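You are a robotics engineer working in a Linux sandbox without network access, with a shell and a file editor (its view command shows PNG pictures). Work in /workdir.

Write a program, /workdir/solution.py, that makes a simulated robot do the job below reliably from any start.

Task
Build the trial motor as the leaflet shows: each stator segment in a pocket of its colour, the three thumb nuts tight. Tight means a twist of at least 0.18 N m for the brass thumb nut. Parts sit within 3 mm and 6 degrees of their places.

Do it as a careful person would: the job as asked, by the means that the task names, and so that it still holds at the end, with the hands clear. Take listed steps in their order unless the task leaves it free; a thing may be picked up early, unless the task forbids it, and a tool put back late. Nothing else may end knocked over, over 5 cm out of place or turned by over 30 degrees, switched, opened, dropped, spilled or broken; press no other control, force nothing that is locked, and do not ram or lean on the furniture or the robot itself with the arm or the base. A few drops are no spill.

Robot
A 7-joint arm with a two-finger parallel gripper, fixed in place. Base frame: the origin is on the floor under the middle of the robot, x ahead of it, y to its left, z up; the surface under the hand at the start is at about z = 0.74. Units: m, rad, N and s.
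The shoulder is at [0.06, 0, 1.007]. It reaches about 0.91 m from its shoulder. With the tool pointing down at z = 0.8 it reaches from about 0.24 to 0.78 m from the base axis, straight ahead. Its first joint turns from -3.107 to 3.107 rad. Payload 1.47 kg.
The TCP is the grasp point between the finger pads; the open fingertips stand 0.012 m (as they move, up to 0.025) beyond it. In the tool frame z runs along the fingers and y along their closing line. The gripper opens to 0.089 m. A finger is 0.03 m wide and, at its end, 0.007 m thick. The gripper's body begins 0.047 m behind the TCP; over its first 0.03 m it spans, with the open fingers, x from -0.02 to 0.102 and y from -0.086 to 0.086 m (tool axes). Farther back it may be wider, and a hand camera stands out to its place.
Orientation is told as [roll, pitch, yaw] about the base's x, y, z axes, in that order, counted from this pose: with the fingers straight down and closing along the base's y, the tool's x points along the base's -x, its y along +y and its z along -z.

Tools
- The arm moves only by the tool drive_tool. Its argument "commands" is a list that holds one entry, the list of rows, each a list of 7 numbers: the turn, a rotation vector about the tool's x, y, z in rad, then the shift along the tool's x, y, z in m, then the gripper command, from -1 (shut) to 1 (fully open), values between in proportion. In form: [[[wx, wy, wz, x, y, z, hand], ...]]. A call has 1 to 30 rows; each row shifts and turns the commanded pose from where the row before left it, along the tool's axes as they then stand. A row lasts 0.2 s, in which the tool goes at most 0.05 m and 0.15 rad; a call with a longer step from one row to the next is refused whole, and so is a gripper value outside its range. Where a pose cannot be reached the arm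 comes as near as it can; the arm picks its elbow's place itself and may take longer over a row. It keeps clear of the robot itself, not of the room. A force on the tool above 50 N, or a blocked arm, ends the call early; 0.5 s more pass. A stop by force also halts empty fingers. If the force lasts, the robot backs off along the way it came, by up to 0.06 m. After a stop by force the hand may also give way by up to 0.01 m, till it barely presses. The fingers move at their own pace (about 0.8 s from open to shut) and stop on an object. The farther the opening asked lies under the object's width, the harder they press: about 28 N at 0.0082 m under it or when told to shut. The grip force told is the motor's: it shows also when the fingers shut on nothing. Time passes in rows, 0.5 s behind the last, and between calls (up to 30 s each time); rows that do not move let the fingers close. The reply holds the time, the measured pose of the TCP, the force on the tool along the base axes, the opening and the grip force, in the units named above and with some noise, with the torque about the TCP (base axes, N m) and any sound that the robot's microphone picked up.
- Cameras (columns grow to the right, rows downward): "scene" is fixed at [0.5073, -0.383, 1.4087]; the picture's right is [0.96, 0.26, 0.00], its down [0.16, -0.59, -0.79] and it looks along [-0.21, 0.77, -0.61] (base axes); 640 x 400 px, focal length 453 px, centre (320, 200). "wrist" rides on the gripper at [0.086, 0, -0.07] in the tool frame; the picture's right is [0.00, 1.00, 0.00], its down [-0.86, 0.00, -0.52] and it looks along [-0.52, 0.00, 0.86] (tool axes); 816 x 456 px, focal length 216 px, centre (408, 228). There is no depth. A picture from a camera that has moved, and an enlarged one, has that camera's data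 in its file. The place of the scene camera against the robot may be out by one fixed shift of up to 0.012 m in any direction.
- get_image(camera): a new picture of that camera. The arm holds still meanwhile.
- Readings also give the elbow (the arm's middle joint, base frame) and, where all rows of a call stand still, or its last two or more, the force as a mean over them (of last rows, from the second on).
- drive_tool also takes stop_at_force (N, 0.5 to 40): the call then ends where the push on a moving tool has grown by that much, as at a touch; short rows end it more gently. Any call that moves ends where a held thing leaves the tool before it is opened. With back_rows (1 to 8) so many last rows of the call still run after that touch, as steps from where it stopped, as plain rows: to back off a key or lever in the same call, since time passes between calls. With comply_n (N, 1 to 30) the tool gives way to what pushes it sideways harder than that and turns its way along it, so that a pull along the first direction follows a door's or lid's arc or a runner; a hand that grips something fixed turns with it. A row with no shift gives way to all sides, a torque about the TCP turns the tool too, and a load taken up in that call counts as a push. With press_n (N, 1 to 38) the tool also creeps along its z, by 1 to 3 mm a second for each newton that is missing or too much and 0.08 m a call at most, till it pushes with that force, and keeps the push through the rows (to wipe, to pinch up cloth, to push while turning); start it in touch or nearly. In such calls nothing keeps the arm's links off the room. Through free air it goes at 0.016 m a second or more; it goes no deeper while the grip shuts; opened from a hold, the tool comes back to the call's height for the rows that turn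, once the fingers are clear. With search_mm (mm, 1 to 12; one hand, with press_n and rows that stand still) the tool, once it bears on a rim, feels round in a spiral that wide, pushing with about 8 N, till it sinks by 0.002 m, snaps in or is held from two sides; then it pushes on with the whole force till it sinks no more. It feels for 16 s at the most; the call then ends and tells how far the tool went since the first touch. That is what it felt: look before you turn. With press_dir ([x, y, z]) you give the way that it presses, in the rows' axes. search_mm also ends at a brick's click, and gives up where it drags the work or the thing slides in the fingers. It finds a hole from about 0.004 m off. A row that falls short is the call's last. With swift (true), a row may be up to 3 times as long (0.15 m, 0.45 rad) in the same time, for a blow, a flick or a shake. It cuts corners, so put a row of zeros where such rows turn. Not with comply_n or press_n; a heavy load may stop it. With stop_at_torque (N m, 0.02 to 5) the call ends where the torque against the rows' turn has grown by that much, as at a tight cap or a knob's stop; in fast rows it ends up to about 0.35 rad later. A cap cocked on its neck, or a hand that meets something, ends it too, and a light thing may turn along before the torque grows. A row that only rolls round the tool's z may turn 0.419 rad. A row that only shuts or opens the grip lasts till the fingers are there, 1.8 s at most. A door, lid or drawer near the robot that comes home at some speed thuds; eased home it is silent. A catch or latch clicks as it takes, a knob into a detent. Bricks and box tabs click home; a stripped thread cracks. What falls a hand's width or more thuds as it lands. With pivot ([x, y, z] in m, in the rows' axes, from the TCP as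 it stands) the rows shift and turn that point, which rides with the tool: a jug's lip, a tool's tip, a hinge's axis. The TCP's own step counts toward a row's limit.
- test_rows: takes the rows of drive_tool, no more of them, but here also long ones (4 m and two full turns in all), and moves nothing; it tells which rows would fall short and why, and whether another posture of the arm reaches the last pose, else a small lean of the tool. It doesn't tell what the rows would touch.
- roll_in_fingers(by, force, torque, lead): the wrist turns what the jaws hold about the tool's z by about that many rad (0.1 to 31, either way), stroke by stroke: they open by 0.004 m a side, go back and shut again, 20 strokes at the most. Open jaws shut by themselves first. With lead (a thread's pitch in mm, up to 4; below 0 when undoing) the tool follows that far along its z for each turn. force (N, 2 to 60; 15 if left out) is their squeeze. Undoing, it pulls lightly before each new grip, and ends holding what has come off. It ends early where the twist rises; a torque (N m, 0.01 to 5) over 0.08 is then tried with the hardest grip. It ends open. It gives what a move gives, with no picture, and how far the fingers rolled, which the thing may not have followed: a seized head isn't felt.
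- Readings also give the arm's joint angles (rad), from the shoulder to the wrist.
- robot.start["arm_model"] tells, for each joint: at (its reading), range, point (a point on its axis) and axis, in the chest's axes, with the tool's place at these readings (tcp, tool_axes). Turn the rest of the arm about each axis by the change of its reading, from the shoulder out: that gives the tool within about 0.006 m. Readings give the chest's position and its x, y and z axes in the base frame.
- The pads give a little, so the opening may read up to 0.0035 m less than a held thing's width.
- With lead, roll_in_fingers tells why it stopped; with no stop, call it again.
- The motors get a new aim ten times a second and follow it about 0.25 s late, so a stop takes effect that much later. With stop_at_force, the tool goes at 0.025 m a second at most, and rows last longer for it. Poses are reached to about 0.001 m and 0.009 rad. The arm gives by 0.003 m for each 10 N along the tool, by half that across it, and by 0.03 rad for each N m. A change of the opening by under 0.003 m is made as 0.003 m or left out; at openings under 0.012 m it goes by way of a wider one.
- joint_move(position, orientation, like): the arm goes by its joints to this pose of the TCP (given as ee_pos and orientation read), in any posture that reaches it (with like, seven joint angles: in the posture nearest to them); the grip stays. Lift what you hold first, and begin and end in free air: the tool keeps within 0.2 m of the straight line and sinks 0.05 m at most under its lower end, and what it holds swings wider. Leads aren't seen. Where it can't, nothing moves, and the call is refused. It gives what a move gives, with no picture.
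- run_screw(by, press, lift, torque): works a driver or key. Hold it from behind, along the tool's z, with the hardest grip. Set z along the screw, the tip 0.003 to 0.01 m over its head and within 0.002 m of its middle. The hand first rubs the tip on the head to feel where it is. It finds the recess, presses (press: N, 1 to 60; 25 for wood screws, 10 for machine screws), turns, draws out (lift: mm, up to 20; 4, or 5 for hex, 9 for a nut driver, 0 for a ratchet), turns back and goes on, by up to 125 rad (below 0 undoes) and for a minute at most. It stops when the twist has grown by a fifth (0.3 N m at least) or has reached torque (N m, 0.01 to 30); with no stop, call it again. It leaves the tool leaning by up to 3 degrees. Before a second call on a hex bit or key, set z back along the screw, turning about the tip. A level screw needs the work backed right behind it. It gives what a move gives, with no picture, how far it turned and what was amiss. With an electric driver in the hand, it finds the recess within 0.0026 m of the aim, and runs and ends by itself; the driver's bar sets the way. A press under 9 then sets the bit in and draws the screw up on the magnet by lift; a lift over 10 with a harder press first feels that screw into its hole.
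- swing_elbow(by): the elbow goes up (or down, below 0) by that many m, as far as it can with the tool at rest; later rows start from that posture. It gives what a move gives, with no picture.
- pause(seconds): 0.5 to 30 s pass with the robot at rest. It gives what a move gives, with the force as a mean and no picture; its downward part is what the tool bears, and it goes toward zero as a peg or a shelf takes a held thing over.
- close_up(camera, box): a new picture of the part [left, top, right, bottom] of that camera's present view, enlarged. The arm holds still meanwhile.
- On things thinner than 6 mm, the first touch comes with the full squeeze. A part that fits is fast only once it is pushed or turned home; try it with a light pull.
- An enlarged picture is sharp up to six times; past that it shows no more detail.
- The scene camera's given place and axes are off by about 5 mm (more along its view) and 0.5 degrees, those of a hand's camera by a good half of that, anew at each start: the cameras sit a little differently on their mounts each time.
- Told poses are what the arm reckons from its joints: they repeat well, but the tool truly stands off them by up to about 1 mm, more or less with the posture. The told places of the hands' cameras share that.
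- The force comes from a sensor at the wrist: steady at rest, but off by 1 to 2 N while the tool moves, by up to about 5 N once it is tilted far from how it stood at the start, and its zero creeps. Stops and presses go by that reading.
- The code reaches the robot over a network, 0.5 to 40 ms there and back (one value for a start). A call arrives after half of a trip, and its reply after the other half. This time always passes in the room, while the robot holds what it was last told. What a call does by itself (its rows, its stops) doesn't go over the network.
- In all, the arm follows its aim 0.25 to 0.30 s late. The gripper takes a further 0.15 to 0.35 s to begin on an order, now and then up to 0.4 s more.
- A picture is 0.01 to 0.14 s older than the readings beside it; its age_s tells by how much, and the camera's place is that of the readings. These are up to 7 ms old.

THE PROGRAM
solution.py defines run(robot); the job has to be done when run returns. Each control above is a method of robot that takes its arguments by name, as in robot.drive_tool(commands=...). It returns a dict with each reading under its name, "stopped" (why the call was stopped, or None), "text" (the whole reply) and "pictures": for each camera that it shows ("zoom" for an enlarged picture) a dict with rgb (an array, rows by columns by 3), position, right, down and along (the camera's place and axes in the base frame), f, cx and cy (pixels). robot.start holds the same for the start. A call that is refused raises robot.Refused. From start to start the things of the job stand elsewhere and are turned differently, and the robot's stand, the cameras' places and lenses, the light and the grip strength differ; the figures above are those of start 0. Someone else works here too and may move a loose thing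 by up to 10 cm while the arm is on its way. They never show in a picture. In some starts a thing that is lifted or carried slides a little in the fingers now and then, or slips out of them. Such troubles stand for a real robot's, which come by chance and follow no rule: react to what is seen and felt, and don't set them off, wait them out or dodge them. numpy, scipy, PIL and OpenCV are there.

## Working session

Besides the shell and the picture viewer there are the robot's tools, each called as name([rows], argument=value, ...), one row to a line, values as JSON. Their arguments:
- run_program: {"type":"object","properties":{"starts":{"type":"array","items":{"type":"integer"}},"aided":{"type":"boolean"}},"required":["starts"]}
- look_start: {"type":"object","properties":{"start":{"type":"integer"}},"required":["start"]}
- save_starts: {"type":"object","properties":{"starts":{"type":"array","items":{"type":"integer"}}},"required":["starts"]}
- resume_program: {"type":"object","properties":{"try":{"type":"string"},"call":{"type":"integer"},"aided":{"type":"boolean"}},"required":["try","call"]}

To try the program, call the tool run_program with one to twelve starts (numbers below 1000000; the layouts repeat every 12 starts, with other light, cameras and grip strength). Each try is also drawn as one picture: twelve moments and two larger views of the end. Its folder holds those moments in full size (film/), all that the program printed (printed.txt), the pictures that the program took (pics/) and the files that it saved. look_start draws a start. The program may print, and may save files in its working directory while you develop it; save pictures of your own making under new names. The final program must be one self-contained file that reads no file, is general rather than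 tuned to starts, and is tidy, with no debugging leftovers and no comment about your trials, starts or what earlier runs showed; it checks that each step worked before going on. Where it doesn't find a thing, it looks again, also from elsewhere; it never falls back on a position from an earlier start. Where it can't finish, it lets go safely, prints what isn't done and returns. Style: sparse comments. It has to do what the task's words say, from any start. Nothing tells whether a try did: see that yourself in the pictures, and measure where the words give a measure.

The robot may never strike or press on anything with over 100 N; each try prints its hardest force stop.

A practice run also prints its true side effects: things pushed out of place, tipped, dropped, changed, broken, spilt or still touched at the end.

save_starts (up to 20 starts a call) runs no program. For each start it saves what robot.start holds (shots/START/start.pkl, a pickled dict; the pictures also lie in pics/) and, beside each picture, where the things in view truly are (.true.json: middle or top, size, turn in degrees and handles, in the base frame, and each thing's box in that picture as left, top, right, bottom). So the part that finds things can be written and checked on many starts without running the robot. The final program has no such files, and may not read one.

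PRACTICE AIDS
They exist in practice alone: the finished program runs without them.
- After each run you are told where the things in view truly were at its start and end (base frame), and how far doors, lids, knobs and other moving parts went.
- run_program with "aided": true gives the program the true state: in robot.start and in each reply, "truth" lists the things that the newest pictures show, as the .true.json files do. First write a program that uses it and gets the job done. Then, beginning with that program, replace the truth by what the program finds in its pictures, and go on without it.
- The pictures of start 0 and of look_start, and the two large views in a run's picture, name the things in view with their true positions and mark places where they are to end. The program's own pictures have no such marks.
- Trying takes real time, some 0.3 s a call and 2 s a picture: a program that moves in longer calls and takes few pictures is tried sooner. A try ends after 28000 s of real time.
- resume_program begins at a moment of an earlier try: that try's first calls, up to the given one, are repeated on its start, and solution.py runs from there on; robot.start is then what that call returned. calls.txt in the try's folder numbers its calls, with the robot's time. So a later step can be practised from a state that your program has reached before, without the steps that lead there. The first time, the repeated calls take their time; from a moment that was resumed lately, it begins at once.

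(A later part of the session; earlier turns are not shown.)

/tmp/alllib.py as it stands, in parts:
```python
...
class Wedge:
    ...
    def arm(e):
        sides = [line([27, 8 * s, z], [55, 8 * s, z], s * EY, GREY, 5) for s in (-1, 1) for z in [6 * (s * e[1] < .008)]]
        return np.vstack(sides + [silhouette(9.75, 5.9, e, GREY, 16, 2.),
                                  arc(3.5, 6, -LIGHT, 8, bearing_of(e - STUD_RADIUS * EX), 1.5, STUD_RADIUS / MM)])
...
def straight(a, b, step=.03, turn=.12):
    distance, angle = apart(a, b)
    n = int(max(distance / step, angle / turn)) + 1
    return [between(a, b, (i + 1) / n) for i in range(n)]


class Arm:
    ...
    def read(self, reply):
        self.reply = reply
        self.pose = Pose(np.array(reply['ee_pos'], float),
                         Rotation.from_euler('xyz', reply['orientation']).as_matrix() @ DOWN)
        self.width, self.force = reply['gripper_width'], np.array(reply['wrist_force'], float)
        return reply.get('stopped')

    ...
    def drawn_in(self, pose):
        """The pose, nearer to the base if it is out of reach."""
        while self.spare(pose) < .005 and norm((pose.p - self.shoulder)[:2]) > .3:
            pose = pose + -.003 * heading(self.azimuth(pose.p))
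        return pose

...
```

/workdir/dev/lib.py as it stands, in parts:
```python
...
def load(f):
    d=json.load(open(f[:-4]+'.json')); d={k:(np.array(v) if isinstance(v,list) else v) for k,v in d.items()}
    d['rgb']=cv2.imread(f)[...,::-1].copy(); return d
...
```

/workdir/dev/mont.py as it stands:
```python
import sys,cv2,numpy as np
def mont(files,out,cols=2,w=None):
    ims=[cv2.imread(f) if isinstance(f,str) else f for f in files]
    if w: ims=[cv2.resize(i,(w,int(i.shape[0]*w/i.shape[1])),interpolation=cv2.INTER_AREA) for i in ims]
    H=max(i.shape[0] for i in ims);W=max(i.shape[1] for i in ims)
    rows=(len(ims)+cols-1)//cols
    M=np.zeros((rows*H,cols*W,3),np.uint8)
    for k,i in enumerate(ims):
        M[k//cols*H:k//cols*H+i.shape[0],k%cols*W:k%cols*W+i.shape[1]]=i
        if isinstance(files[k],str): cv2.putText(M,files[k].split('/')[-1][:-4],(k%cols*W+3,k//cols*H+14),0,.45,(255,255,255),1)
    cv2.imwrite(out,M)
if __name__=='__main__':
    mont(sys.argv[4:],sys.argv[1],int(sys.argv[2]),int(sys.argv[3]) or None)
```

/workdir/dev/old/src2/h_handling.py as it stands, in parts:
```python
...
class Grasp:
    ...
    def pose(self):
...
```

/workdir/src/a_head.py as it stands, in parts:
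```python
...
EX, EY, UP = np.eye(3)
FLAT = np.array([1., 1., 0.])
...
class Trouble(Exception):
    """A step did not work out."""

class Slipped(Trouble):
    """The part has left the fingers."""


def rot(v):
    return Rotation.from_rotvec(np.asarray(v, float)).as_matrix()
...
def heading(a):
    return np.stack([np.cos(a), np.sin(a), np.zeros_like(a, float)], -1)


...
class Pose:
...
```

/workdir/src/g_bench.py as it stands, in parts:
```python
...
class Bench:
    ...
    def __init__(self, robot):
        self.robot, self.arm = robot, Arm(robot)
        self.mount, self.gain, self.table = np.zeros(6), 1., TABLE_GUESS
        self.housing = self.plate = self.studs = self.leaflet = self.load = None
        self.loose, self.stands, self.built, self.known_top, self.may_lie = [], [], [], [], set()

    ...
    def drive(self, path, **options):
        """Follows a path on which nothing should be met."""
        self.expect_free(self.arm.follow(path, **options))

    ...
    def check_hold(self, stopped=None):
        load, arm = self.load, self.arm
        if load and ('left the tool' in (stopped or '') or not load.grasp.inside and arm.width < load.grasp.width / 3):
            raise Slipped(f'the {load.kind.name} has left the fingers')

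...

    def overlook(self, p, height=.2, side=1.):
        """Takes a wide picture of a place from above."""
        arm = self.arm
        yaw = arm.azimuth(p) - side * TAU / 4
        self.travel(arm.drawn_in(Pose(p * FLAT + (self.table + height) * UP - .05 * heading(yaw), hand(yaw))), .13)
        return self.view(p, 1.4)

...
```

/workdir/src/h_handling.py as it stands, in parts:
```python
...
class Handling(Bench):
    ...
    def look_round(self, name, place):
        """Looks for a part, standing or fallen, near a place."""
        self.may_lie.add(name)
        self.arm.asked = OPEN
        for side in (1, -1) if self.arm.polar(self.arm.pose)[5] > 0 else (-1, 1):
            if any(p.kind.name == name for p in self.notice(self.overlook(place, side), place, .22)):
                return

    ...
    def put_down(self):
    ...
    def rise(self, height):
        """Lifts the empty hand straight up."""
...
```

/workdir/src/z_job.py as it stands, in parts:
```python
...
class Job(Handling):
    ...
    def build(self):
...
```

```bash
cd /workdir && cat src/h_handling.py src/z_job.py
```

```text
# ---------------------------------------------------------------- taking and putting down

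def cramped(gap):
    return 1500 * max(0., .006 - gap) + 30 * (gap < .0005)


class Handling(Bench):
    """Plans grasps, takes parts up and puts them down."""

    def __init__(self, robot):
        super().__init__(robot)
        self.tried, self.searches = [], 0

    def strain(self, pose):
        """The cost of turning the wrist to a pose and of holding it there."""
        twist = self.arm.polar(pose)[5]
        return (.2 * abs(twist - self.arm.polar(self.arm.pose)[5]) + 3 * max(0., abs(twist) + pose.tilt - 2.3)
                + 2 * pose.tilt * abs(twist))

    def plan_grasp(self, part, seats):
        """Gives the cheapest grasp on a part, with its cost."""
        arm, kind, options = self.arm, part.kind, []
        for grasp in kind.grasps:
            pose = part.pose @ grasp.pose
            if arm.reaches(pose) and arm.reaches(pose + .03 * UP):
                on_part = (kind.rest or ORIGIN).inv() @ grasp.pose
                suits = grasp.suits and any(arm.reaches(seat @ on_part) for seat in seats)
                detour = 0 if suits else 3 if grasp.rights or not kind.rest else 8
                failures = sum(d < .01 and a < .2 for d, a in (apart(pose, t) for t in self.tried))
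                options.append((grasp.cost + detour + 2 * failures + self.strain(pose), replace(grasp, suits=suits), pose))
        points, best = self.obstacles(part), (np.inf, None)
        for cost, grasp, pose in sorted(options, key=lambda o: o[0]):
            for extra, play in ((0, .016), (1, .008)):
                if cost + extra < best[0]:
                    opening = grasp.width + (-.011 if grasp.inside else play)
                    total = cost + extra + cramped(min(self.gap(pose + h * UP, opening, points) for h in (0, .025)))
                    if total < best[0]:
                        best = (total, replace(grasp, opening=opening))
        return best

    def over(self, part, grasp, room):
        """The pose above a grasp at which the fingers are that far over the part's top."""
        goal = part.pose @ grasp.pose
        return goal + (part.points[:, 2].max() - lowest(goal, hand_boxes(grasp.width)[:1]) + room) * UP

    def approach(self, name, seats):
        """Goes over a part of this name, and looks till it is seen where the hand is."""
        part = None
        for _ in range(8):
            choice = [part] if part else [p for p in self.loose if p.kind.name == name]
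            if not choice:
                self.look_for(name)
                continue
            (_, grasp), chosen = min(((self.plan_grasp(p, seats), p) for p in choice), key=lambda o: o[0][0])
            if grasp is None:
                raise Trouble(f'the {name} is out of reach')
            hover, place = self.arm.drawn_in(self.over(chosen, grasp, .045)), chosen.pose.p
            distance, angle = apart(self.arm.pose, hover)
            if part and distance < .012 and angle < .4:
                return part, grasp
            self.arm.asked = grasp.opening
            self.travel(hover)
            seen = self.notice(self.view(place + chosen.kind.looks.face * UP, 1.8), place, .13)
            self.loose = [p for p in self.loose if p is not chosen]
            seen = [p for p in seen if p.kind.name == name]
            part = next((p for p in seen if norm(p.pose.p - place) < .012), None)
            if not seen:
                self.look_round(name, place)
        raise Trouble(f'the {name} is not found')

    def look_round(self, name, place):
        """Looks for a part, standing or fallen, near a place."""
        self.may_lie.add(name)
        self.arm.asked = OPEN
        for side in (1, -1) if self.arm.polar(self.arm.pose)[5] > 0 else (-1, 1):
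            if any(p.kind.name == name for p in self.notice(self.overlook(place, side), place, .22)):
                return

    def look_for(self, name):
        """Looks over the whole table, from another side each time."""
        self.searches += 1
        self.may_lie.add(name)
        self.arm.asked = OPEN
        radius, height, side = ((.6, .27, -1), (.45, .27, 1), (.62, .31, 1), (.4, .31, -1))[self.searches % 4]
        self.take_stock(self.sweep(radius, height, side))

    def take(self, part, grasp):
        arm, kind = self.arm, part.kind
        goal, over = part.pose @ grasp.pose, self.over(part, grasp, .008)
        self.tried.append(goal)
        arm.asked = grasp.opening
        self.drive(straight(arm.aim, over) + [over])
        self.settle(over)
        if arm.move(goal, stop_at_force=5) and arm.pose.p[2] > goal.p[2] + .002:
            raise Trouble(f'the fingers met something on the way to the {kind.name}')
        arm.grip(grasp.width + .016 if grasp.inside else 0.)
        if not grasp.inside and not -.006 < arm.width - grasp.width < .004 + .001 * grasp.cost:
            arm.grip(grasp.opening)
            raise Trouble(f'the {kind.name} is not between the fingers')
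        planned, actual = grasp.pose.inv(), arm.pose.inv() @ part.pose
        between_tips = grasp.pose([0, 0, tip(grasp.width)])
        R = rot(rotvec(actual.R @ planned.R.T) * EY) @ planned.R
        self.load = Load(kind, Pose(actual(between_tips) * (1 - EY) - R @ between_tips, R), grasp)
        if kind.rest and (grasp.suits or grasp.rights):
            self.load = Load(KINDS[kind.name], self.load.held @ kind.rest, grasp)
        self.loose.remove(part)
        self.drive(straight(arm.aim, arm.drawn_in(over), .012))

    def fetch(self, name, seats):
        """Takes a part in a grasp that suits its seat, first putting it where that is possible."""
        for _ in range(6):
            part, grasp = self.approach(name, seats)
            self.take(part, grasp)
            if grasp.suits:
                return
            self.put_down()
        raise Trouble(f'no good hold on the {name} is found')

    def attitudes(self, azimuth):
        """The hand's orientations in which the held part can be put down, with their costs."""
        load = self.load
        if load.grasp.rights:
            return [(hand(azimuth + t, lean), 2 * (max(load.grasp.rights) - lean))
                    for lean in load.grasp.rights for t in (0, -.4, .4, -.8, .8)]
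        if load.kind.rest:
            yaws = azimuth + ALL_ROUND[::2]
        else:
            twists = (0., -.4, .4) if load.held.tilt > .2 else (-TAU / 4, TAU / 4)
            yaws = azimuth - np.array(twists) - load.held.inv().yaw
        return [(rot(a * UP) @ load.held.R.T, 0.) for a in yaws]

    def free_place(self):
        """A pose for the held part on a bare spot of the table, from where it is easy to take."""
        arm, load, points = self.arm, self.load, self.obstacles()
        hull = ConvexHull(np.array(self.known_top + list(self.plate(PLATE_BODY)))[:, :2]).equations
        spots = np.array([arm.around(az, r, self.table) for az in np.arange(-.6, 1.8, .05) for r in np.arange(.36, .69, .025)])
        outside = (spots[:, :2] @ hull[:, :2].T + hull[:, 2]).max(1)
        room = cKDTree(points[:, :2]).query(spots[:, :2])[0] - min(load.kind.radius, .055)
        costs = 3 * norm(spots - arm.pose.p) + 60 * np.maximum(0, .045 - room) + 40 * np.maximum(0, outside + .03)
        onward = [g for g in load.kind.grasps if load.kind.rest and (g.suits or g.rights)]
        best = (np.inf, None)
        for i in np.argsort(costs)[:80]:
            for R, cost in self.attitudes(arm.azimuth(spots[i])) if costs[i] < best[0] else ():
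                body = load.kind.body @ (R @ load.held.R).T
                place = Pose(spots[i] - body.min(0) - np.ptp(body, axis=0) * FLAT / 2, R @ load.held.R)
                pose = place @ load.held.inv()
                cost += costs[i] + self.strain(pose)
                if cost < best[0] and arm.reaches(pose):
                    cost += cramped(self.gap(pose, load.grasp.width + .02, points) - .004)
                    cost += cramped(cKDTree(place(load.kind.body)).query(points, distance_upper_bound=.03)[0].min() - .01)
                    if onward and cost < best[0]:
                        cost += min([8] + [self.strain(place @ g.pose) + cramped(self.gap(place @ g.pose, g.width + .016, points) - .004)
                                           for g in onward if arm.reaches(place @ g.pose)])
                    best = min(best, (cost, place), key=lambda o: o[0])
        if best[1] is None:
            raise Trouble('there is no room to put the part down')
        return best[1]

    def put_down(self):
        arm, load = self.arm, self.load
        place = self.free_place()
        goal = place @ load.held.inv()
        self.travel(goal + .02 * UP)
        self.settle(goal + .02 * UP)
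        self.check_hold(arm.move(goal + -.001 * UP, stop_at_force=4))
        self.let_go(load.grasp.width + (-.011 if load.grasp.inside else .02), load.kind.height + .01)
        self.loose.append(Part(load.kind, upright(place.p * FLAT + self.table * UP, place.yaw)))

    def rise(self, height):
        """Lifts the empty hand straight up."""
        arm = self.arm
        arm.resync()
        goal = arm.drawn_in(arm.aim + height * UP)
        for _ in range(3):
            stopped = arm.follow(straight(arm.aim, goal, .02) + [goal])
            if 'left the tool' not in (stopped or ''):
                return self.expect_free(stopped)

    def let_go(self, opening, height):
        self.load = None
        self.arm.grip(opening)
        self.rise(height)

    def measure_load(self):
        """Sees how the part lies in the fingers now."""
        arm, load = self.arm, self.load
        outline, believed = load.kind.outline, arm.pose @ load.held
        view = self.view(believed([0, 0, load.kind.looks.face]), 1.7 if load.kind.radius > .05 else 2.5)
        slack = (.003, .002, .003, .02, .08, .04) if load.grasp.inside else (.002, .0006, .0003, .003, .004, .02)
        score, pose = refine([view], outline, believed, slack, (2.5, 2, 1.2, .7, .7), arm.pose.R)
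        if score > .4:
            load.held = arm.pose.inv() @ pose
        return score


# ---------------------------------------------------------------- the job

NUT_TORQUE = .28
NUDGES = np.array([[0, 0, 0], [0, 0, 0], [1, 0, 0], [-.5, .87, 0], [-.5, -.87, 0]]) * MM


@dataclass
class Fit:
    """Heights over the table: where a part's foot rests, where it may first touch, and where it is let go."""
    kind: str
    home: float
    entry: float
    drop: float
    caught: float
    release: float
    force: float = 8.
    pusher: float = None


LEAFLET_STEPS = [
    Fit('bearing', .022, .044, .022, .0292, .04, pusher=0.),
    *[Fit(colour, .03, .074, .039, .046, .038) for colour in ('red', 'yellow', 'blue') for _ in range(3)],
    Fit('rotor', .02, .074, .0205, .03, .034),
    Fit('ring', .074, .1085, .074, .09, .028, 10),
    *[Fit('spacer', .078, .1085, .078, .097, .025, 6)] * 3,
    Fit('shield', .094, .138, .094, .101, .056),
    Fit('bearing', .104, .138, .104, .135, .042, pusher=.015),
    *[Fit('nut', .1, .1085, .1, .1072, .04, 4)] * 3]


class Job(Handling):
    """Goes through the leaflet's steps."""

    def seats(self, fit):
        """The poses that the part may end in."""
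        if fit.kind in PAINT:
            poses = [p for p, c in zip(self.pockets, self.colours) if c == fit.kind]
        elif fit.kind in ('ring', 'shield'):
            poses = [self.studs @ upright([0, 0, 0], a) for a in THIRDS]
        else:
            places = self.studs(STUD_RADIUS * heading(THIRDS)) if fit.kind in ('spacer', 'nut') else [self.housing.p]
            poses = [upright(p, a) for p in places for a in ALL_ROUND]
        poses = [pose + fit.home * UP for pose in poses]
        return [pose for pose in poses if all(p.kind.name != fit.kind or norm(pose.p - p.pose.p) > .01 for p in self.built)]

    def choose_seat(self, fit):
        on_part, points = self.load.held.inv(), self.obstacles()
        options = [(self.strain(s @ on_part) + cramped(self.gap(s @ on_part + (fit.drop - fit.home) * UP, fit.release, points)), s)
                   for s in self.seats(fit) if self.arm.reaches(s @ on_part)]
        if not options:
            raise Trouble(f'the {fit.kind} is held the wrong way for its seat')
        return min(options, key=lambda o: o[0])[1]

    def foot(self):
        return (self.arm.pose @ self.load.held).p[2] - self.table

    def insert(self, fit, seat):
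        """Lowers the held part into its seat till it is caught there."""
        arm, load = self.arm, self.load
        rise = (fit.entry - fit.home + .008) * UP
        self.travel(seat @ load.held.inv() + rise + .008 * UP)
        for nudge in NUDGES:
            self.measure_load()
            goal = seat @ load.held.inv() + nudge
            self.settle(goal + rise)
            self.check_hold(arm.move(goal + (fit.drop - fit.home) * UP, stop_at_force=fit.force))
            if self.foot() < fit.caught:
                return
            self.drive(straight(arm.aim, goal + rise + .008 * UP, .015) + [goal + rise + .008 * UP])
        raise Trouble(f'the {fit.kind} does not go into its seat')

    def push(self, over, depth, limit):
        """Pushes straight down over a point till the TCP is that low, or the force has reached its limit."""
        arm = self.arm
        start, out = arm.pose, heading(arm.azimuth(over))
        for _ in range(30):
            step = min(.006, (limit - arm.force[2]) / 1700, arm.pose.p[2] - depth + .001)
            if arm.pose.p[2] < depth or arm.force[2] > limit - 1.2:
                break
            side = (.5 * (over - arm.pose.p) + arm.force / 4000) * FLAT - .15 * step * out
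            if arm.move(arm.aim + (side - step * UP)):
                break
        reached = arm.pose.p[2]
        eased = Pose(over * FLAT + reached * UP, start.R)
        arm.follow(straight(arm.aim, eased, .01))
        return reached

    def press_home(self, fit, seat, width, limit):
        """Presses on the part's top with the fingertips, and tells how high it still stands."""
        arm = self.arm
        top = seat.p + KINDS[fit.kind].height * UP
        arm.grip(width)
        over = Pose(top * FLAT + arm.pose.p[2] * UP, hand(arm.pose.yaw))
        self.settle(over)
        down = Pose(top + (tip(width) - .002) * UP, over.R)
        arm.move(down, stop_at_force=4)
        self.push(top, down.p[2], limit)
        self.rise(.005)
        arm.move(down, stop_at_force=3)
        proud = arm.pose.p[2] - tip(width) - top[2]
        self.rise(.06)
        return proud

    def tighten(self, seat):
        """Turns the nut between the fingers till it is tight."""
        arm = self.arm
        for _ in range(6):
            reply = self.robot.roll_in_fingers(by=13., force=15., torque=NUT_TORQUE, lead=1.)
            stopped = arm.read(reply)
            arm.aim, arm.asked = arm.pose, arm.width
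            if stopped and 'twist' in stopped:
                return
            height = max(arm.pose.p[2], seat.p[2] + .005 + tip(.026))
            self.settle(Pose(seat.p * FLAT + height * UP, hand(arm.pose.yaw)))
        raise Trouble('the nut does not get tight')

    def inspect(self, kind, seat):
        """Tells how well the picture shows the part in its seat, and how high it stands there."""
        view = self.view(seat([0, 0, kind.looks.face]), 1.7 if kind.radius > .05 else 2.5)
        fits = [refine([view], kind.outline, seat + h * UP, (.0004, .0004, .003, .004, .004, .02)) for h in (0, .005, .01)]
        score, pose = max(fits, key=lambda f: f[0])
        return score, pose.p[2] - seat.p[2]

    def mount_part(self, fit):
        arm, kind = self.arm, KINDS[fit.kind]
        if max(abs(arm.reply['joint angles'][i]) for i in (2, 4)) > .45:
            self.travel(Pose(self.housing.p + .27 * UP, hand(arm.pose.yaw)))
            arm.straighten()
        self.fetch(fit.kind, self.seats(fit))
        seat = self.choose_seat(fit)
        self.insert(fit, seat)
        if fit.pusher is not None:
            goal = seat @ self.load.held.inv()
            self.push(goal.p, goal.p[2] + .0005, 30)
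            self.let_go(fit.release, .015 + .02 * (fit.pusher > 0))
            self.press_home(fit, seat, fit.pusher, 44)
        elif fit.kind == 'nut':
            self.load = None
            self.tighten(seat)
            self.let_go(fit.release, .055)
        else:
            self.let_go(fit.release, .07)
        self.inspect(kind, seat)
        self.built.append(Part(kind, seat))

    def recover(self):
        """Gets the hand empty and clear after a step has gone wrong, and looks for a part that has slipped out."""
        arm = self.arm
        try:
            if self.load:
                self.check_hold(arm.reply.get('stopped'))
                self.put_down()
        except Slipped:
            name, place = self.load.kind.name, arm.pose.p
            self.load = None
            self.rise(max(0., self.table + .19 - arm.aim.p[2]))
            self.look_round(name, place)
        self.rise(max(0., self.table + .19 - arm.aim.p[2]))

    def build(self):
        self.explore()
        for fit in LEAFLET_STEPS[len(self.built):]:
            for attempt in range(8):
                try:
                    if attempt:
                        self.recover()
                    self.mount_part(fit)
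                    break
                except Trouble as trouble:
                    print(f'Trying again, as {trouble}.')
            else:
                raise Trouble(f'the {fit.kind} could not be fitted')


def run(robot):
    job = Job(robot)
    try:
        job.build()
        print('The motor is built.')
    except (Trouble, robot.Refused) as trouble:
        print(f'Stopped, as {trouble}. Not done: {", ".join(fit.kind for fit in LEAFLET_STEPS[len(job.built):])}.')
    job.recover()
```

```bash
cd /workdir && cat dev/log.py dev/build.sh dev/resume.sh dev/lib.py; ls dev runs
```

```text
# ---- dev logging
import time as _time
np.set_printoptions(suppress=True,precision=1,linewidth=200)
_NAMES={'bearing':'bearing','red':'red st','yellow':'yellow st','blue':'blue st','rotor':'magnet','ring':'terminal','spacer':'spacer','shield':'shield','nut':'nut'}
_LOG=open('log.txt','w')
def _p(*a): print(*a,file=_LOG,flush=True)
class _R:
    def __init__(s,r): s.r=r; s.start=r.start; s.Refused=r.Refused; s.n=0; s.truth=[]; s.t=0
    def __getattr__(s,k):
        f=getattr(s.r,k)
        def g(**a):
            d=f(**a); s.n+=1; s.t=d.get('t',s.t)
            if k=='close_up': s.truth=d.get('truth',[])
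            st=d.get('stopped')
            if st and 'changed by as much' not in st: _p('   !! #%d'%s.n,k,st[:110])
            for l in d['text'].split('\n'):
                if any(w in l.lower() for w in ('sound','heard','short','thud','click','crack')): _p('   ~~ #%d'%s.n,l[:150])
            if k=='roll_in_fingers': _p('   roll',d.get('fingers rolled'),d.get('strokes'),np.array(d['ee_pos'])*1e3)
            return d
        return g
def _true(job,name,p):
    c=[t for t in job.robot.truth if _NAMES.get(name.split()[-1],'?') in t['name']]
    if not c: return ''
    t=min(c,key=lambda t:norm(np.array(t['centre'])-p)); e=(np.array(t['centre'])-p)*1e3
    return 'true-est %s yaw %s tilt %s'%(e,t['yaw'],t['tilt']) if norm(e)<60 else ''
def _mid(kind,pose): return pose((kind.body.min(0)+kind.body.max(0))/2)
def _wrap(cls,name,after):
    f=getattr(cls,name)
    def g(s,*a,**k):
        t=_time.process_time(); before=s.load.held if s.load else None
        try: r=f(s,*a,**k)
        except Trouble as e: _p('#%d t%.0f %s RAISES %s'%(s.robot.n,s.robot.t,name,e),s.arm.pose.p*1e3,'w%.1f'%(s.arm.width*1e3)); raise
        m=after(s,r,before,*a)
        if m is not None: _p('#%d t%.0f %s'%(s.robot.n,s.robot.t,name),m)
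        return r
    setattr(cls,name,g)
def _pl(s,p): return '%s%d(%d,%d)'%(p.kind.name[:3]+('/%d/'%FALLEN[p.kind.name].index(p.kind) if p.kind.rest else ''),p.score*100,p.pose.p[0]*1e3,p.pose.p[1]*1e3)
def _q(s): return np.round(s.arm.reply['joint angles'],1)[[2,4,6]]
_wrap(Bench,'measure_housing',lambda s,r,b:'mount %s H %s %.1f studs %.1f plate %.1f %s CAL=%s'%(s.mount*1e3,s.housing.p*1e3,np.degrees(s.housing.yaw),np.degrees(s.studs.yaw),np.degrees(s.plate.yaw),''.join(c[0] for c in s.colours),np.round(np.r_[s.mount,s.housing.p,s.housing.yaw,s.gain],5).tolist()))
_wrap(Bench,'touch',lambda s,r,b,p,a:'%.1f expected %.1f'%(r*1e3,p[2]*1e3))
_wrap(Bench,'take_stock',lambda s,r,b,v:'%d '%len(s.loose)+' '.join(_pl(s,p) for p in s.loose+s.stands)+(' leaflet %s'%(s.leaflet.p*1e3) if s.leaflet else ' NO LEAFLET'))
_wrap(Bench,'notice',lambda s,r,b,*a:' '.join(_pl(s,p) for p in r)+' | %d'%len(s.loose))
_wrap(Handling,'approach',lambda s,r,b,*a:'%s lean %.2f tw %.1f cost %.1f open %.0f suits %d rights %s %s'%(_pl(s,r[0]),(r[0].pose@r[1].pose).tilt,s.arm.polar(r[0].pose@r[1].pose)[5],r[1].cost,r[1].opening*1e3,r[1].suits,r[1].rights,_true(s,r[0].kind.name,_mid(r[0].kind,r[0].pose))))
_wrap(Handling,'take',lambda s,r,b,*a:'w%.1f F%s q%s'%(s.arm.width*1e3,s.arm.force,_q(s)))
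_wrap(Handling,'put_down',lambda s,r,b:_pl(s,s.loose[-1])+' q%s'%_q(s))
_wrap(Handling,'measure_load',lambda s,r,b:'%.2f d%s r%s w%.1f %s'%(r,(s.load.held.p-b.p)*1e3,np.degrees(rotvec(s.load.held.R@b.R.T)),s.arm.width*1e3,_true(s,s.load.kind.name,_mid(s.load.kind,s.arm.pose@s.load.held))))
_wrap(Job,'foot',lambda s,r,b:'%.1f F%s'%(r*1e3,s.arm.force))
_wrap(Job,'push',lambda s,r,b,o,d,l:'left %.1f F%s w%.1f'%((r-d)*1e3,s.arm.force,s.arm.width*1e3))
_wrap(Job,'press_home',lambda s,r,b,*a:'proud %.1f'%(r*1e3))
_wrap(Job,'tighten',lambda s,r,b,*a:None)
_wrap(Job,'inspect',lambda s,r,b,k,seat:'%s %.2f high %.1f %s'%(k.name,r[0],r[1]*1e3,_true(s,k.name,_mid(k,seat))))
_wrap(Arm,'straighten',lambda s,r,b:None) if 0 else None
import json as _json
def _P(p): return None if p is None else np.r_[p.p,rotvec(p.R)].round(6).tolist()
def _U(v): return None if v is None else Pose(np.array(v[:3]),rot(v[3:]))
def _dump(s):
    L=lambda ps:[(p.kind.name,FALLEN[p.kind.name].index(p.kind) if p.kind.rest else -1,_P(p.pose)) for p in ps]
    d=dict(mount=s.mount.tolist(),gain=np.array(s.gain).tolist(),table=float(s.table),poses=[_P(x) for x in (s.housing,s.plate,s.studs,s.leaflet)],pockets=[_P(x) for x in s.pockets],colours=s.colours,loose=L(s.loose),stands=L(s.stands),built=L(s.built),top=np.round(s.known_top,3).tolist(),lie=list(s.may_lie),asked=float(s.arm.asked))
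    open('states.txt','a').write('%d %s\n'%(s.robot.n,_json.dumps(d)))
def _restore(s):
    d=STATE; L=lambda ps:[Part(KINDS[n] if i<0 else FALLEN[n][i],_U(v)) for n,i,v in ps]
    s.mount,s.gain,s.table=np.array(d['mount']),np.array(d['gain']),d['table']; s.housing,s.plate,s.studs,s.leaflet=map(_U,d['poses'])
    s.pockets=[_U(x) for x in d['pockets']]; s.colours=d['colours']; s.loose,s.stands,s.built=L(d['loose']),L(d['stands']),L(d['built'])
    s.known_top=[np.array(x) for x in d['top']]; s.may_lie=set(d['lie']); s.arm.asked=d['asked']
_mp=Job.mount_part
def _mount(s,fit):
    _dump(s); _p('#%d ---- %s'%(s.robot.n,fit.kind))
    if len(s.built)>=STOP_AFTER: raise SystemExit
    return _mp(s,fit)
Job.mount_part=_mount
STATE=None; STOP_AFTER=99; FIRST=0
_run=run
def run(robot):
    t=_time.process_time()
    r=_R(robot); r.n=FIRST
    if STATE:
        r.start['pictures']['wrist']={'f':215.6,'cx':408.,'cy':228.}; Job.explore=_restore
    try: _run(r)
    except SystemExit: pass
    finally: _p('cpu %.0f'%(_time.process_time()-t))
#!/bin/bash
# usage: build.sh [extra.py ...]
cd /workdir
cat src/[a-z]_*.py "$@" > solution.py
python3 -m py_compile solution.py && wc -l solution.py
#!/bin/bash
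# usage: resume.sh run call [stop_after] [extra.py]: builds a solution that carries on from the state saved at that call
cd /workdir
echo "STATE=_json.loads('''$(grep "^$2 " runs/$1/states.txt | tail -1 | cut -d' ' -f2-)'''); FIRST=$2; STOP_AFTER=${3:-99}" > /tmp/state.py
dev/build.sh dev/log.py /tmp/state.py $4
import glob, json, pickle, sys, time
SRC=''.join(open(f).read() for f in sorted(glob.glob('/workdir/src/[a-z]_*.py')))
open('/tmp/alllib.py','w').write(SRC)
exec(compile(SRC,'/tmp/alllib.py','exec'))
np.set_printoptions(suppress=True,precision=2,linewidth=170)
def load(f):
    d=json.load(open(f[:-4]+'.json')); d={k:(np.array(v) if isinstance(v,list) else v) for k,v in d.items()}
    d['rgb']=cv2.imread(f)[...,::-1].copy(); return d
def overlay(view,items,scale=1,label=True):
    im=cv2.resize(np.clip(view.img[...,2::-1],0,255).astype(np.uint8),None,fx=scale,fy=scale,interpolation=cv2.INTER_CUBIC)
    for it in items:
        outline,pose,text=(it.kind.outline,it.pose,'%s %.2f'%(it.kind.name,it.score)) if isinstance(it,Part) else it
        rows,P,uv,n=view.place(outline,pose)
        for u,s in zip((uv+.5)*scale-.5,view.shows(P)):
            if abs(u).max()<9999: cv2.circle(im,(int(round(u[0])),int(round(u[1]))),0 if scale<2 else 1,(255,255,0) if s else (255,0,255),-1)
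        u=view.project(pose.p)*scale
        if label and abs(u).max()<9999: cv2.putText(im,text,(int(u[0])-20,int(u[1])+25),0,.42,(255,255,255),1)
    return im
from mont import mont
def truth(s): return json.load(open(f'/workdir/shots/{s%12}/pics/000_scene.true.json'))['things']
CAL0=np.load('/workdir/dev/cal_0.npy')
def views_of(run,cal=CAL0): return {int(f.split('/')[-1][:3]):View(load(f),cal[:6],cal[10:13]) for f in sorted(glob.glob(f'/workdir/runs/{run}/pics/*zoom.png'))}
def circle(views,pose,c,r,z,mix=ANY,about=0,half=np.pi,side=None,reaches=(1.5,1,.6,.4),fix=None):
    x=np.array([c[0],c[1],z,r],float)
    for reach in reaches:
        def ol(eye,x=x):
            ab,hf=(about,half) if side is None else (bearing_of(side*(eye-np.r_[x[:2],0]*MM)),1.5)
            rows=arc(x[3],x[2],mix,60,ab,hf); rows[:,:2]+=x[:2]*MM; return rows
        E=[(v,e) for v in views for e in [v.edges(ol,pose,reach*MM)] if e and len(e[0])>3]
        D=[unit((e[0]-np.r_[x[:2],0]*MM)*FLAT) for v,e in E]
        def f(y): return np.concatenate([((e[1]-v.project(pose((d*y[3]+y[:3])*MM)))*e[2]).sum(1) for (v,e),d in zip(E,D)]+[(y-x)*(.05 if fix is None else np.array(fix)*100+.05)])
        s=least_squares(f,x,loss='cauchy',f_scale=.5); x=s.x
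    return 'r_c %.2f ang %.2f z %.2f r %.2f  inl %d/%d'%(norm(x[:2]),np.degrees(bearing_of(x)),x[2],x[3],(abs(s.fun)<.8).sum(),60*len(views))
dev:
arm1.py
ba1.py
ba2.py
base0.py
build.sh
cal4.npy
cal5.npy
cal_0.npy
cal_13.npy
cal_14.npy
cal_16.npy
cal_20.npy
cal_21.npy
e1.py
e2.py
e3.py
e4.py
leaf.py
lib.py
log.py
m1.py
m2.py
m3.py
mont.py
old
p0.py
p1.py
reach.py
resume.sh
shots.py
t1.py
t2.py
t3.py
t4.py
t5.py
t6.py
t7.py
t8.py
vis0.py

runs:
002_start10
003_start10
004_start10
005_start0
007_start13
007_start14
007_start16
007_start17
007_start18
007_start19
007_start20
007_start21
008_start0
009_start0
010_start0
011_start0
012_start0
013_start0
014_start0
015_start0
016_start0
017_start3
017_start9
018_start1
018_start10
018_start2
018_start4
018_start7
018_start8
019_start1
020_start8
```

```bash
cd /workdir && python3 - <<'E'
import re
def sub(f,a,b):
    s=open(f).read(); assert s.count(a)==1,(f,a,s.count(a)); open(f,'w').write(s.replace(a,b))
sub('src/g_bench.py','def overlook(self, p, height=.2, side=1.):','def overlook(self, p, side):')
sub('src/g_bench.py','Pose(p * FLAT + (self.table + height) * UP - .05 * heading(yaw)','Pose(p * FLAT + (self.table + .2) * UP - .05 * heading(yaw)')
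sub('src/g_bench.py','self.housing = self.plate = self.studs = self.leaflet = self.load = None','self.housing = self.plate = self.studs = self.leaflet = self.load = self.lost = None')
sub('src/g_bench.py',"""            raise Slipped(f'the {load.kind.name} has left the fingers')""","""            self.load, self.lost = None, (load.kind.name, arm.pose.p)
            raise Trouble(f'the {load.kind.name} has left the fingers')""")
sub('src/a_head.py','''class Slipped(Trouble):
    """The part has left the fingers."""


''','')
sub('src/h_handling.py',"        self.loose.remove(part)\n        self.drive(straight(arm.aim, arm.drawn_in(over), .012))","        self.loose.remove(part)\n        self.tried.pop()\n        self.drive(straight(arm.aim, arm.drawn_in(over), .012))")
s=open('src/z_job.py').read()
a=s.index('    def recover(self):'); b=s.index('    def build(self):')
s=s[:a]+'''    def clear_hand(self):
        """Puts down what the hand holds and lifts it over everything."""
        if self.load:
            self.put_down()
        self.rise(max(0., self.table + .19 - self.arm.aim.p[2]))

    def recover(self):
        self.clear_hand()
        if self.lost:
            (name, place), self.lost = self.lost, None
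            self.look_round(name, place)

'''+s[b:]
s=s.replace("except Trouble as trouble:\n                    print","except (Trouble, self.robot.Refused) as trouble:\n                    print")
s=s.replace("    job.recover()\n","    job.clear_hand()\n").replace("    job.recover()","    job.clear_hand()\n")
open('src/z_job.py','w').write(s)
E
tail -32 src/z_job.py; dev/build.sh dev/log.py
```

```text
            self.put_down()
        self.rise(max(0., self.table + .19 - self.arm.aim.p[2]))

    def recover(self):
        self.clear_hand()
        if self.lost:
            (name, place), self.lost = self.lost, None
            self.look_round(name, place)

    def build(self):
        self.explore()
        for fit in LEAFLET_STEPS[len(self.built):]:
            for attempt in range(8):
                try:
                    if attempt:
                        self.recover()
                    self.mount_part(fit)
                    break
                except (Trouble, self.robot.Refused) as trouble:
                    print(f'Trying again, as {trouble}.')
            else:
                raise Trouble(f'the {fit.kind} could not be fitted')


def run(robot):
    job = Job(robot)
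    try:
        job.build()
        print('The motor is built.')
    except (Trouble, robot.Refused) as trouble:
        print(f'Stopped, as {trouble}. Not done: {", ".join(fit.kind for fit in LEAFLET_STEPS[len(job.built):])}.')
    job.clear_hand()
1640 solution.py
```

run_program(starts=[5,6,0,11,1,8], aided=true)

```text
start 5: the program ran to its end; ended at 1638 s after 918 calls; force stops 0; side effects: tm rotor on the floor; picture: runs/021_start5/film.png
truly, at the start (base frame, m): trial motor housing middle [0.449, 0.449, 0.794], turned -45.0 degrees; red stator segment middle [0.292, 0.51, 0.762], turned 128.0 degrees; yellow stator segment middle [0.173, 0.702, 0.762], turned 10.0 degrees; blue stator segment middle [0.401, 0.794, 0.762], turned 98.0 degrees; red stator segment middle [0.106, 0.622, 0.762], turned 162.0 degrees; yellow stator segment middle [0.337, 0.619, 0.762], turned 100.0 degrees; blue stator segment middle [0.476, 0.64, 0.762], turned -105.0 degrees; red stator segment middle [0.35, 0.386, 0.762], turned 20.0 degrees; yellow stator segment middle [0.324, 0.722, 0.762], turned 125.0 degrees; blue stator segment middle [0.126, 0.536, 0.762], turned -103.0 degrees; motor bearing middle [0.253, 0.399, 0.748], turned 95.0 degrees; motor bearing middle [0.361, 0.291, 0.748], turned -135.0 degrees; magnet rotor middle [0.853, 0.196, 0.764], turned -125.0 degrees; terminal ring middle [0.555, 0.22, 0.749], turned 35.0 degrees; three-armed end shield middle [0.708, 0.354, 0.749], turned 36.0 degrees; white spacer middle [0.651, 0.143, 0.748], turned -12.0 degrees
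truly, at the end (base frame, m): trial motor housing middle [0.449, 0.449, 0.794], turned -45.0 degrees; red stator segment middle [0.477, 0.478, 0.792], turned -45.0 degrees; yellow stator segment middle [0.453, 0.489, 0.792], turned -5.0 degrees; blue stator segment middle [0.425, 0.483, 0.792], turned 35.0 degrees; red stator segment middle [0.459, 0.409, 0.792], turned -164.0 degrees; yellow stator segment middle [0.412, 0.432, 0.792], turned 116.0 degrees; blue stator segment middle [0.432, 0.412, 0.792], turned 155.0 degrees; red stator segment middle [0.41, 0.46, 0.792], turned 75.0 degrees; yellow stator segment middle [0.482, 0.426, 0.792], turned -125.0 degrees; blue stator segment middle [0.49, 0.452, 0.792], turned -85.0 degrees; motor bearing middle [0.449, 0.449, 0.77], turned 56.0 degrees; motor bearing middle [0.361, 0.291, 0.748], turned -135.0 degrees; magnet rotor middle [0.343, 0.106, 0.024], turned -95.0 degrees; terminal ring middle [0.555, 0.22, 0.749], turned 35.0 degrees; three-armed end shield middle [0.708, 0.354, 0.749], turned 36.0 degrees; white spacer middle [0.651, 0.143, 0.748], turned -12.0 degrees
Trying again, as the rotor is not found.
Trying again, as the rotor is not found.
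Trying again, as the rotor is not found.
Trying again, as the rotor is not found.
Trying again, as the rotor is not found.
Trying again, as the arm was stopped: the arm fell short.
Trying again, as the arm was stopped: the arm fell short.
Trying again, as the arm was stopped: the arm fell short.
Stopped, as the rotor could not be fitted. Not done: rotor, ring, spacer, spacer, spacer, shield, bearing, nut, nut, nut.

start 6: the program crashed; ended at 606 s after 340 calls; force stops 0; side effects: tm segment is still touched; picture: runs/021_start6/film.png
truly, at the start (base frame, m): trial motor housing middle [0.378, 0.449, 0.794], turned -45.0 degrees; red stator segment middle [0.221, 0.427, 0.762], turned -35.0 degrees; yellow stator segment middle [0.294, 0.251, 0.762], turned -129.0 degrees; blue stator segment middle [0.015, 0.661, 0.762], turned -30.0 degrees; red stator segment middle [0.333, 0.675, 0.762], turned 76.0 degrees; yellow stator segment middle [0.175, 0.39, 0.762], turned -96.0 degrees; blue stator segment middle [0.445, 0.589, 0.762], turned 31.0 degrees; red stator segment middle [0.16, 0.811, 0.762], turned 131.0 degrees; yellow stator segment middle [0.258, 0.725, 0.762], turned 5.0 degrees; blue stator segment middle [0.484, 0.542, 0.762], turned -9.0 degrees; motor bearing middle [0.281, 0.346, 0.748], turned -173.0 degrees; motor bearing middle [0.16, 0.53, 0.748], turned 113.0 degrees; magnet rotor middle [0.788, 0.199, 0.764], turned -119.0 degrees; terminal ring middle [0.431, 0.208, 0.749], turned -177.0 degrees; three-armed end shield middle [0.573, 0.37, 0.749], turned -73.0 degrees; white spacer middle [0.724, 0.355, 0.748], turned -71.0 degrees
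truly, at the end (base frame, m): trial motor housing middle [0.378, 0.449, 0.794], turned -45.0 degrees; red stator segment middle [0.407, 0.478, 0.792], turned -45.0 degrees; yellow stator segment middle [0.412, 0.426, 0.792], turned -125.0 degrees; blue stator segment middle [0.419, 0.453, 0.792], turned -85.0 degrees; red stator segment middle [0.338, 0.459, 0.792], turned 75.0 degrees; yellow stator segment middle [0.341, 0.432, 0.792], turned 115.0 degrees; blue stator segment middle [0.304, 0.298, 0.828], turned 52.0 degrees; red stator segment middle [0.389, 0.409, 0.792], turned -164.0 degrees; yellow stator segment middle [0.382, 0.49, 0.792], turned -5.0 degrees; blue stator segment middle [0.355, 0.482, 0.792], turned 35.0 degrees; motor bearing middle [0.379, 0.449, 0.77], turned 156.0 degrees; motor bearing middle [0.16, 0.53, 0.748], turned 113.0 degrees; magnet rotor middle [0.788, 0.199, 0.764], turned -119.0 degrees; terminal ring middle [0.431, 0.208, 0.749], turned -177.0 degrees; three-armed end shield middle [0.573, 0.37, 0.749], turned -73.0 degrees; white spacer middle [0.724, 0.355, 0.748], turned -71.0 degrees
Trying again, as the yellow has left the fingers.
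Trying again, as the blue has left the fingers.
Trying again, as the arm was stopped: the arm fell short.
Trying again, as the arm was stopped: the arm fell short.
Trying again, as the arm was stopped: the arm fell short.
Trying again, as the arm was stopped: the arm fell short.
Trying again, as the arm was stopped: the arm fell short.
Trying again, as the arm was stopped: the arm fell short.
Trying again, as the arm was stopped: the arm fell short.
Stopped, as the blue could not be fitted. Not done: blue, rotor, ring, spacer, spacer, spacer, shield, bearing, nut, nut, nut.
Traceback (most recent call last):
  File "solution.py", line 1638, in run
    try: _run(r)
         ~~~~^^^
  File "solution.py", line 1558, in run
    job.clear_hand()
    ~~~~~~~~~~~~~~^^
  File "solution.py", line 1527, in clear_hand
    self.put_down()
    ~~~~~~~~~~~~~^^
  File "solution.py", line 1591, in g
    try: r=f(s,*a,**k)
           ~^^^^^^^^^^
  File "solution.py", line 1346, in put_down
    self.travel(goal + .02 * UP)
    ~~~~~~~~~~~^^^^^^^^^^^^^^^^^
  File "solution.py", line 1009, in travel
    self.drive(path + way[-1:] + straight(way[-1], goal) + [goal])
    ~~~~~~~~~~^^^^^^^^^^^^^^^^^^^^^^^^^^^^^^^^^^^^^^^^^^^^^^^^^^^^
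  File "solution.py", line 981, in drive
    self.expect_free(self.arm.follow(path, **options))
    ~~~~~~~~~~~~~~~~^^^^^^^^^^^^^^^^^^^^^^^^^^^^^^^^^^
  File "solution.py", line 986, in expect_free
    raise Trouble(f'the arm was stopped: {stopped}')
<run_path>.Trouble: the arm was stopped: the arm fell short

start 0: the program ran to its end; ended at 1450 s after 785 calls; force stops 0; side effects: none; picture: runs/021_start0/film.png
truly, at the start (base frame, m): trial motor housing middle [0.308, 0.449, 0.794], turned -45.0 degrees; red stator segment middle [0.45, 0.518, 0.762], turned -33.0 degrees; yellow stator segment middle [0.125, 0.451, 0.762], turned -56.0 degrees; blue stator segment middle [0.125, 0.668, 0.762], turned -125.0 degrees; red stator segment middle [0.214, 0.609, 0.762], turned -87.0 degrees; yellow stator segment middle [0.214, 0.704, 0.762], turned -6.0 degrees; blue stator segment middle [-0.052, 0.567, 0.762], turned -65.0 degrees; red stator segment middle [0.091, 0.533, 0.762], turned 35.0 degrees; yellow stator segment middle [0.347, 0.639, 0.762], turned -59.0 degrees; blue stator segment middle [0.052, 0.685, 0.762], turned -120.0 degrees; motor bearing middle [0.02, 0.504, 0.748], turned 162.0 degrees; motor bearing middle [0.237, 0.367, 0.748], turned 118.0 degrees; magnet rotor middle [0.629, 0.214, 0.799], turned 55.0 degrees; terminal ring middle [0.337, 0.265, 0.749], turned 153.0 degrees; three-armed end shield middle [0.506, 0.388, 0.749], turned 25.0 degrees; white spacer middle [0.463, 0.162, 0.748], turned 165.0 degrees
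truly, at the end (base frame, m): trial motor housing middle [0.308, 0.449, 0.794], turned -45.0 degrees; yellow stator segment middle [0.341, 0.425, 0.792], turned -125.0 degrees; blue stator segment middle [0.29, 0.412, 0.792], turned 155.0 degrees; red stator segment middle [0.318, 0.41, 0.792], turned -165.0 degrees; blue stator segment middle [0.349, 0.452, 0.792], turned -85.0 degrees; red stator segment middle [0.336, 0.478, 0.792], turned -45.0 degrees; yellow stator segment middle [0.311, 0.49, 0.792], turned -4.0 degrees; motor bearing middle [0.308, 0.449, 0.77], turned 105.0 degrees; motor bearing middle [0.237, 0.367, 0.748], turned 118.0 degrees; magnet rotor middle [0.629, 0.214, 0.799], turned 55.0 degrees; terminal ring middle [0.337, 0.265, 0.749], turned 153.0 degrees; three-armed end shield middle [0.506, 0.388, 0.749], turned 25.0 degrees; white spacer middle [0.463, 0.162, 0.748], turned 165.0 degrees; white spacer middle [0.421, 0.098, 0.748], turned -113.0 degrees; white spacer middle [0.616, 0.099, 0.748], turned -84.0 degrees; brass thumb nut middle [0.585, 0.15, 0.748], turned 53.0 degrees
Trying again, as the arm was stopped: the arm fell short.
Trying again, as the arm was stopped: the arm fell short.
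Trying again, as the arm was stopped: the arm fell short.
Trying again, as the arm was stopped: the arm fell short.
Trying again, as the arm was stopped: the arm fell short.
Trying again, as the rotor is not found.
Trying again, as the arm was stopped: the arm fell short.
Trying again, as the arm was stopped: the arm fell short.
Stopped, as the rotor could not be fitted. Not done: rotor, ring, spacer, spacer, spacer, shield, bearing, nut, nut, nut.

start 11: the program ran to its end; ended at 2945 s after 1568 calls; force stops 0; side effects: none; picture: runs/021_start11/film.png
truly, at the start (base frame, m): trial motor housing middle [0.414, 0.414, 0.794], turned -45.0 degrees; red stator segment middle [0.247, 0.491, 0.762], turned 47.0 degrees; yellow stator segment middle [0.284, 0.691, 0.762], turned 11.0 degrees; blue stator segment middle [0.373, 0.692, 0.762], turned 157.0 degrees; red stator segment middle [0.122, 0.695, 0.762], turned -52.0 degrees; yellow stator segment middle [0.496, 0.496, 0.762], turned -33.0 degrees; blue stator segment middle [0.192, 0.414, 0.762], turned 89.0 degrees; red stator segment middle [0.337, 0.556, 0.762], turned -137.0 degrees; yellow stator segment middle [0.13, 0.54, 0.762], turned -91.0 degrees; blue stator segment middle [0.427, 0.602, 0.762], turned -24.0 degrees; motor bearing middle [0.117, 0.469, 0.748], turned -120.0 degrees; motor bearing middle [0.323, 0.635, 0.748], turned -67.0 degrees; magnet rotor middle [0.797, 0.163, 0.799], turned 37.0 degrees; terminal ring middle [0.423, 0.241, 0.749], turned 138.0 degrees; three-armed end shield middle [0.598, 0.351, 0.749], turned 120.0 degrees; white spacer middle [0.491, 0.065, 0.748], turned 36.0 degrees
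truly, at the end (base frame, m): trial motor housing middle [0.414, 0.414, 0.794], turned -45.0 degrees; yellow stator segment middle [0.376, 0.396, 0.792], turned 116.0 degrees; blue stator segment middle [0.396, 0.377, 0.792], turned 155.0 degrees; blue stator segment middle [0.39, 0.448, 0.792], turned 35.0 degrees; red stator segment middle [0.424, 0.375, 0.792], turned -165.0 degrees; motor bearing middle [0.414, 0.414, 0.852], turned -90.0 degrees; magnet rotor middle [0.414, 0.414, 0.819], turned 69.0 degrees; terminal ring middle [0.405, 0.406, 0.822], turned -165.0 degrees; three-armed end shield middle [0.404, 0.406, 0.843], turned -165.0 degrees; brass thumb nut middle [0.347, 0.408, 0.848], turned -83.0 degrees; brass thumb nut middle [0.452, 0.359, 0.848], turned -64.0 degrees; brass thumb nut middle [0.442, 0.474, 0.848], turned -139.0 degrees
Trying again, as the yellow has left the fingers.
Trying again, as the nut does not get tight.
Trying again, as the nut is not found.
Trying again, as the nut is not found.
Trying again, as the nut is not found.
Trying again, as the nut is not found.
Trying again, as the nut is not found.
Trying again, as the nut is not found.
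Trying again, as the nut is not found.
Trying again, as the nut is not found.
Stopped, as the nut could not be fitted. Not done: nut.

start 1: the program ran to its end; ended at 1280 s after 511 calls; force stops 0; side effects: none; picture: runs/021_start1/film.png
truly, at the start (base frame, m): trial motor housing middle [0.535, 0.15, 0.794], turned -90.0 degrees; red stator segment middle [0.42, 0.212, 0.762], turned -99.0 degrees; yellow stator segment middle [0.383, 0.305, 0.762], turned -13.0 degrees; blue stator segment middle [0.502, 0.421, 0.762], turned -105.0 degrees; red stator segment middle [0.569, 0.39, 0.762], turned 73.0 degrees; yellow stator segment middle [0.426, 0.424, 0.762], turned -61.0 degrees; blue stator segment middle [0.607, 0.588, 0.762], turned 0.0 degrees; red stator segment middle [0.411, 0.585, 0.762], turned -130.0 degrees; yellow stator segment middle [0.461, 0.318, 0.762], turned -121.0 degrees; blue stator segment middle [0.653, 0.437, 0.762], turned 59.0 degrees; motor bearing middle [0.645, 0.244, 0.748], turned 135.0 degrees; motor bearing middle [0.339, 0.195, 0.748], turned 38.0 degrees; magnet rotor middle [0.811, -0.165, 0.799], turned -84.0 degrees; terminal ring middle [0.392, 0.06, 0.749], turned 0.0 degrees; three-armed end shield middle [0.58, -0.021, 0.749], turned -162.0 degrees; white spacer middle [0.648, -0.147, 0.748], turned 160.0 degrees
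truly, at the end (base frame, m): trial motor housing middle [0.535, 0.15, 0.794], turned -90.0 degrees; red stator segment middle [0.576, 0.15, 0.792], turned -90.0 degrees; yellow stator segment middle [0.497, 0.163, 0.792], turned 70.0 degrees; blue stator segment middle [0.566, 0.123, 0.792], turned -130.0 degrees; red stator segment middle [0.515, 0.186, 0.792], turned 30.0 degrees; yellow stator segment middle [0.567, 0.176, 0.792], turned -49.0 degrees; yellow stator segment middle [0.542, 0.11, 0.792], turned -170.0 degrees; blue stator segment middle [0.542, 0.19, 0.792], turned -11.0 degrees; motor bearing middle [0.535, 0.15, 0.869], turned 132.0 degrees; magnet rotor middle [0.535, 0.15, 0.819], turned -62.0 degrees; terminal ring middle [0.541, 0.161, 0.822], turned 30.0 degrees; three-armed end shield middle [0.541, 0.138, 0.843], turned -90.0 degrees; white spacer middle [0.484, 0.192, 0.826], turned -56.0 degrees; brass thumb nut middle [0.484, 0.193, 0.848], turned 36.0 degrees; brass thumb nut middle [0.523, 0.084, 0.848], turned 144.0 degrees; brass thumb nut middle [0.598, 0.173, 0.848], turned 20.0 degrees
Trying again, as the yellow has left the fingers.
The motor is built.

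start 8: the program ran to its end; ended at 546 s after 331 calls; force stops 0; side effects: none; picture: runs/021_start8/film.png
truly, at the start (base frame, m): trial motor housing middle [0.535, 0.15, 0.794], turned -90.0 degrees; red stator segment middle [0.39, 0.239, 0.762], turned -167.0 degrees; yellow stator segment middle [0.393, 0.515, 0.762], turned -66.0 degrees; blue stator segment middle [0.7, 0.512, 0.762], turned -126.0 degrees; red stator segment middle [0.398, 0.361, 0.762], turned 118.0 degrees; yellow stator segment middle [0.412, 0.447, 0.762], turned 129.0 degrees; blue stator segment middle [0.329, 0.266, 0.762], turned -111.0 degrees; red stator segment middle [0.507, 0.294, 0.762], turned -22.0 degrees; yellow stator segment middle [0.615, 0.443, 0.762], turned 127.0 degrees; blue stator segment middle [0.601, 0.292, 0.762], turned -130.0 degrees; motor bearing middle [0.69, 0.344, 0.748], turned -75.0 degrees; motor bearing middle [0.578, 0.366, 0.748], turned 47.0 degrees; magnet rotor middle [0.367, 0.046, 0.799], turned 28.0 degrees; terminal ring middle [0.463, -0.117, 0.749], turned 2.0 degrees; three-armed end shield middle [0.643, -0.043, 0.749], turned -118.0 degrees; white spacer middle [0.538, -0.227, 0.748], turned -30.0 degrees
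truly, at the end (base frame, m): trial motor housing middle [0.535, 0.15, 0.794], turned -90.0 degrees; red stator segment middle [0.514, 0.185, 0.792], turned 29.0 degrees; yellow stator segment middle [0.542, 0.109, 0.792], turned -170.0 degrees; blue stator segment middle [0.542, 0.191, 0.792], turned -10.0 degrees; red stator segment middle [0.515, 0.114, 0.792], turned 150.0 degrees; yellow stator segment middle [0.497, 0.164, 0.792], turned 70.0 degrees; blue stator segment middle [0.497, 0.136, 0.792], turned 111.0 degrees; red stator segment middle [0.575, 0.15, 0.792], turned -90.0 degrees; yellow stator segment middle [0.566, 0.176, 0.792], turned -50.0 degrees; blue stator segment middle [0.566, 0.123, 0.792], turned -130.0 degrees; motor bearing middle [0.69, 0.344, 0.748], turned -75.0 degrees; magnet rotor middle [0.535, 0.15, 0.819], turned 33.0 degrees; terminal ring middle [0.541, 0.161, 0.822], turned 30.0 degrees; three-armed end shield middle [0.643, -0.043, 0.749], turned -118.0 degrees; white spacer middle [0.484, 0.194, 0.826], turned 5.0 degrees; white spacer middle [0.523, 0.084, 0.826], turned 73.0 degrees
Trying again, as the yellow has left the fingers.
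Trying again, as the yellow has left the fingers.
Trying again, as the spacer is out of reach.
Trying again, as the spacer is out of reach.
Trying again, as the spacer is out of reach.
Trying again, as the spacer is out of reach.
Trying again, as the spacer is out of reach.
Trying again, as the spacer is out of reach.
Trying again, as the spacer is out of reach.
Trying again, as the spacer is out of reach.
Stopped, as the spacer could not be fitted. Not done: spacer, shield, bearing, nut, nut, nut.
```

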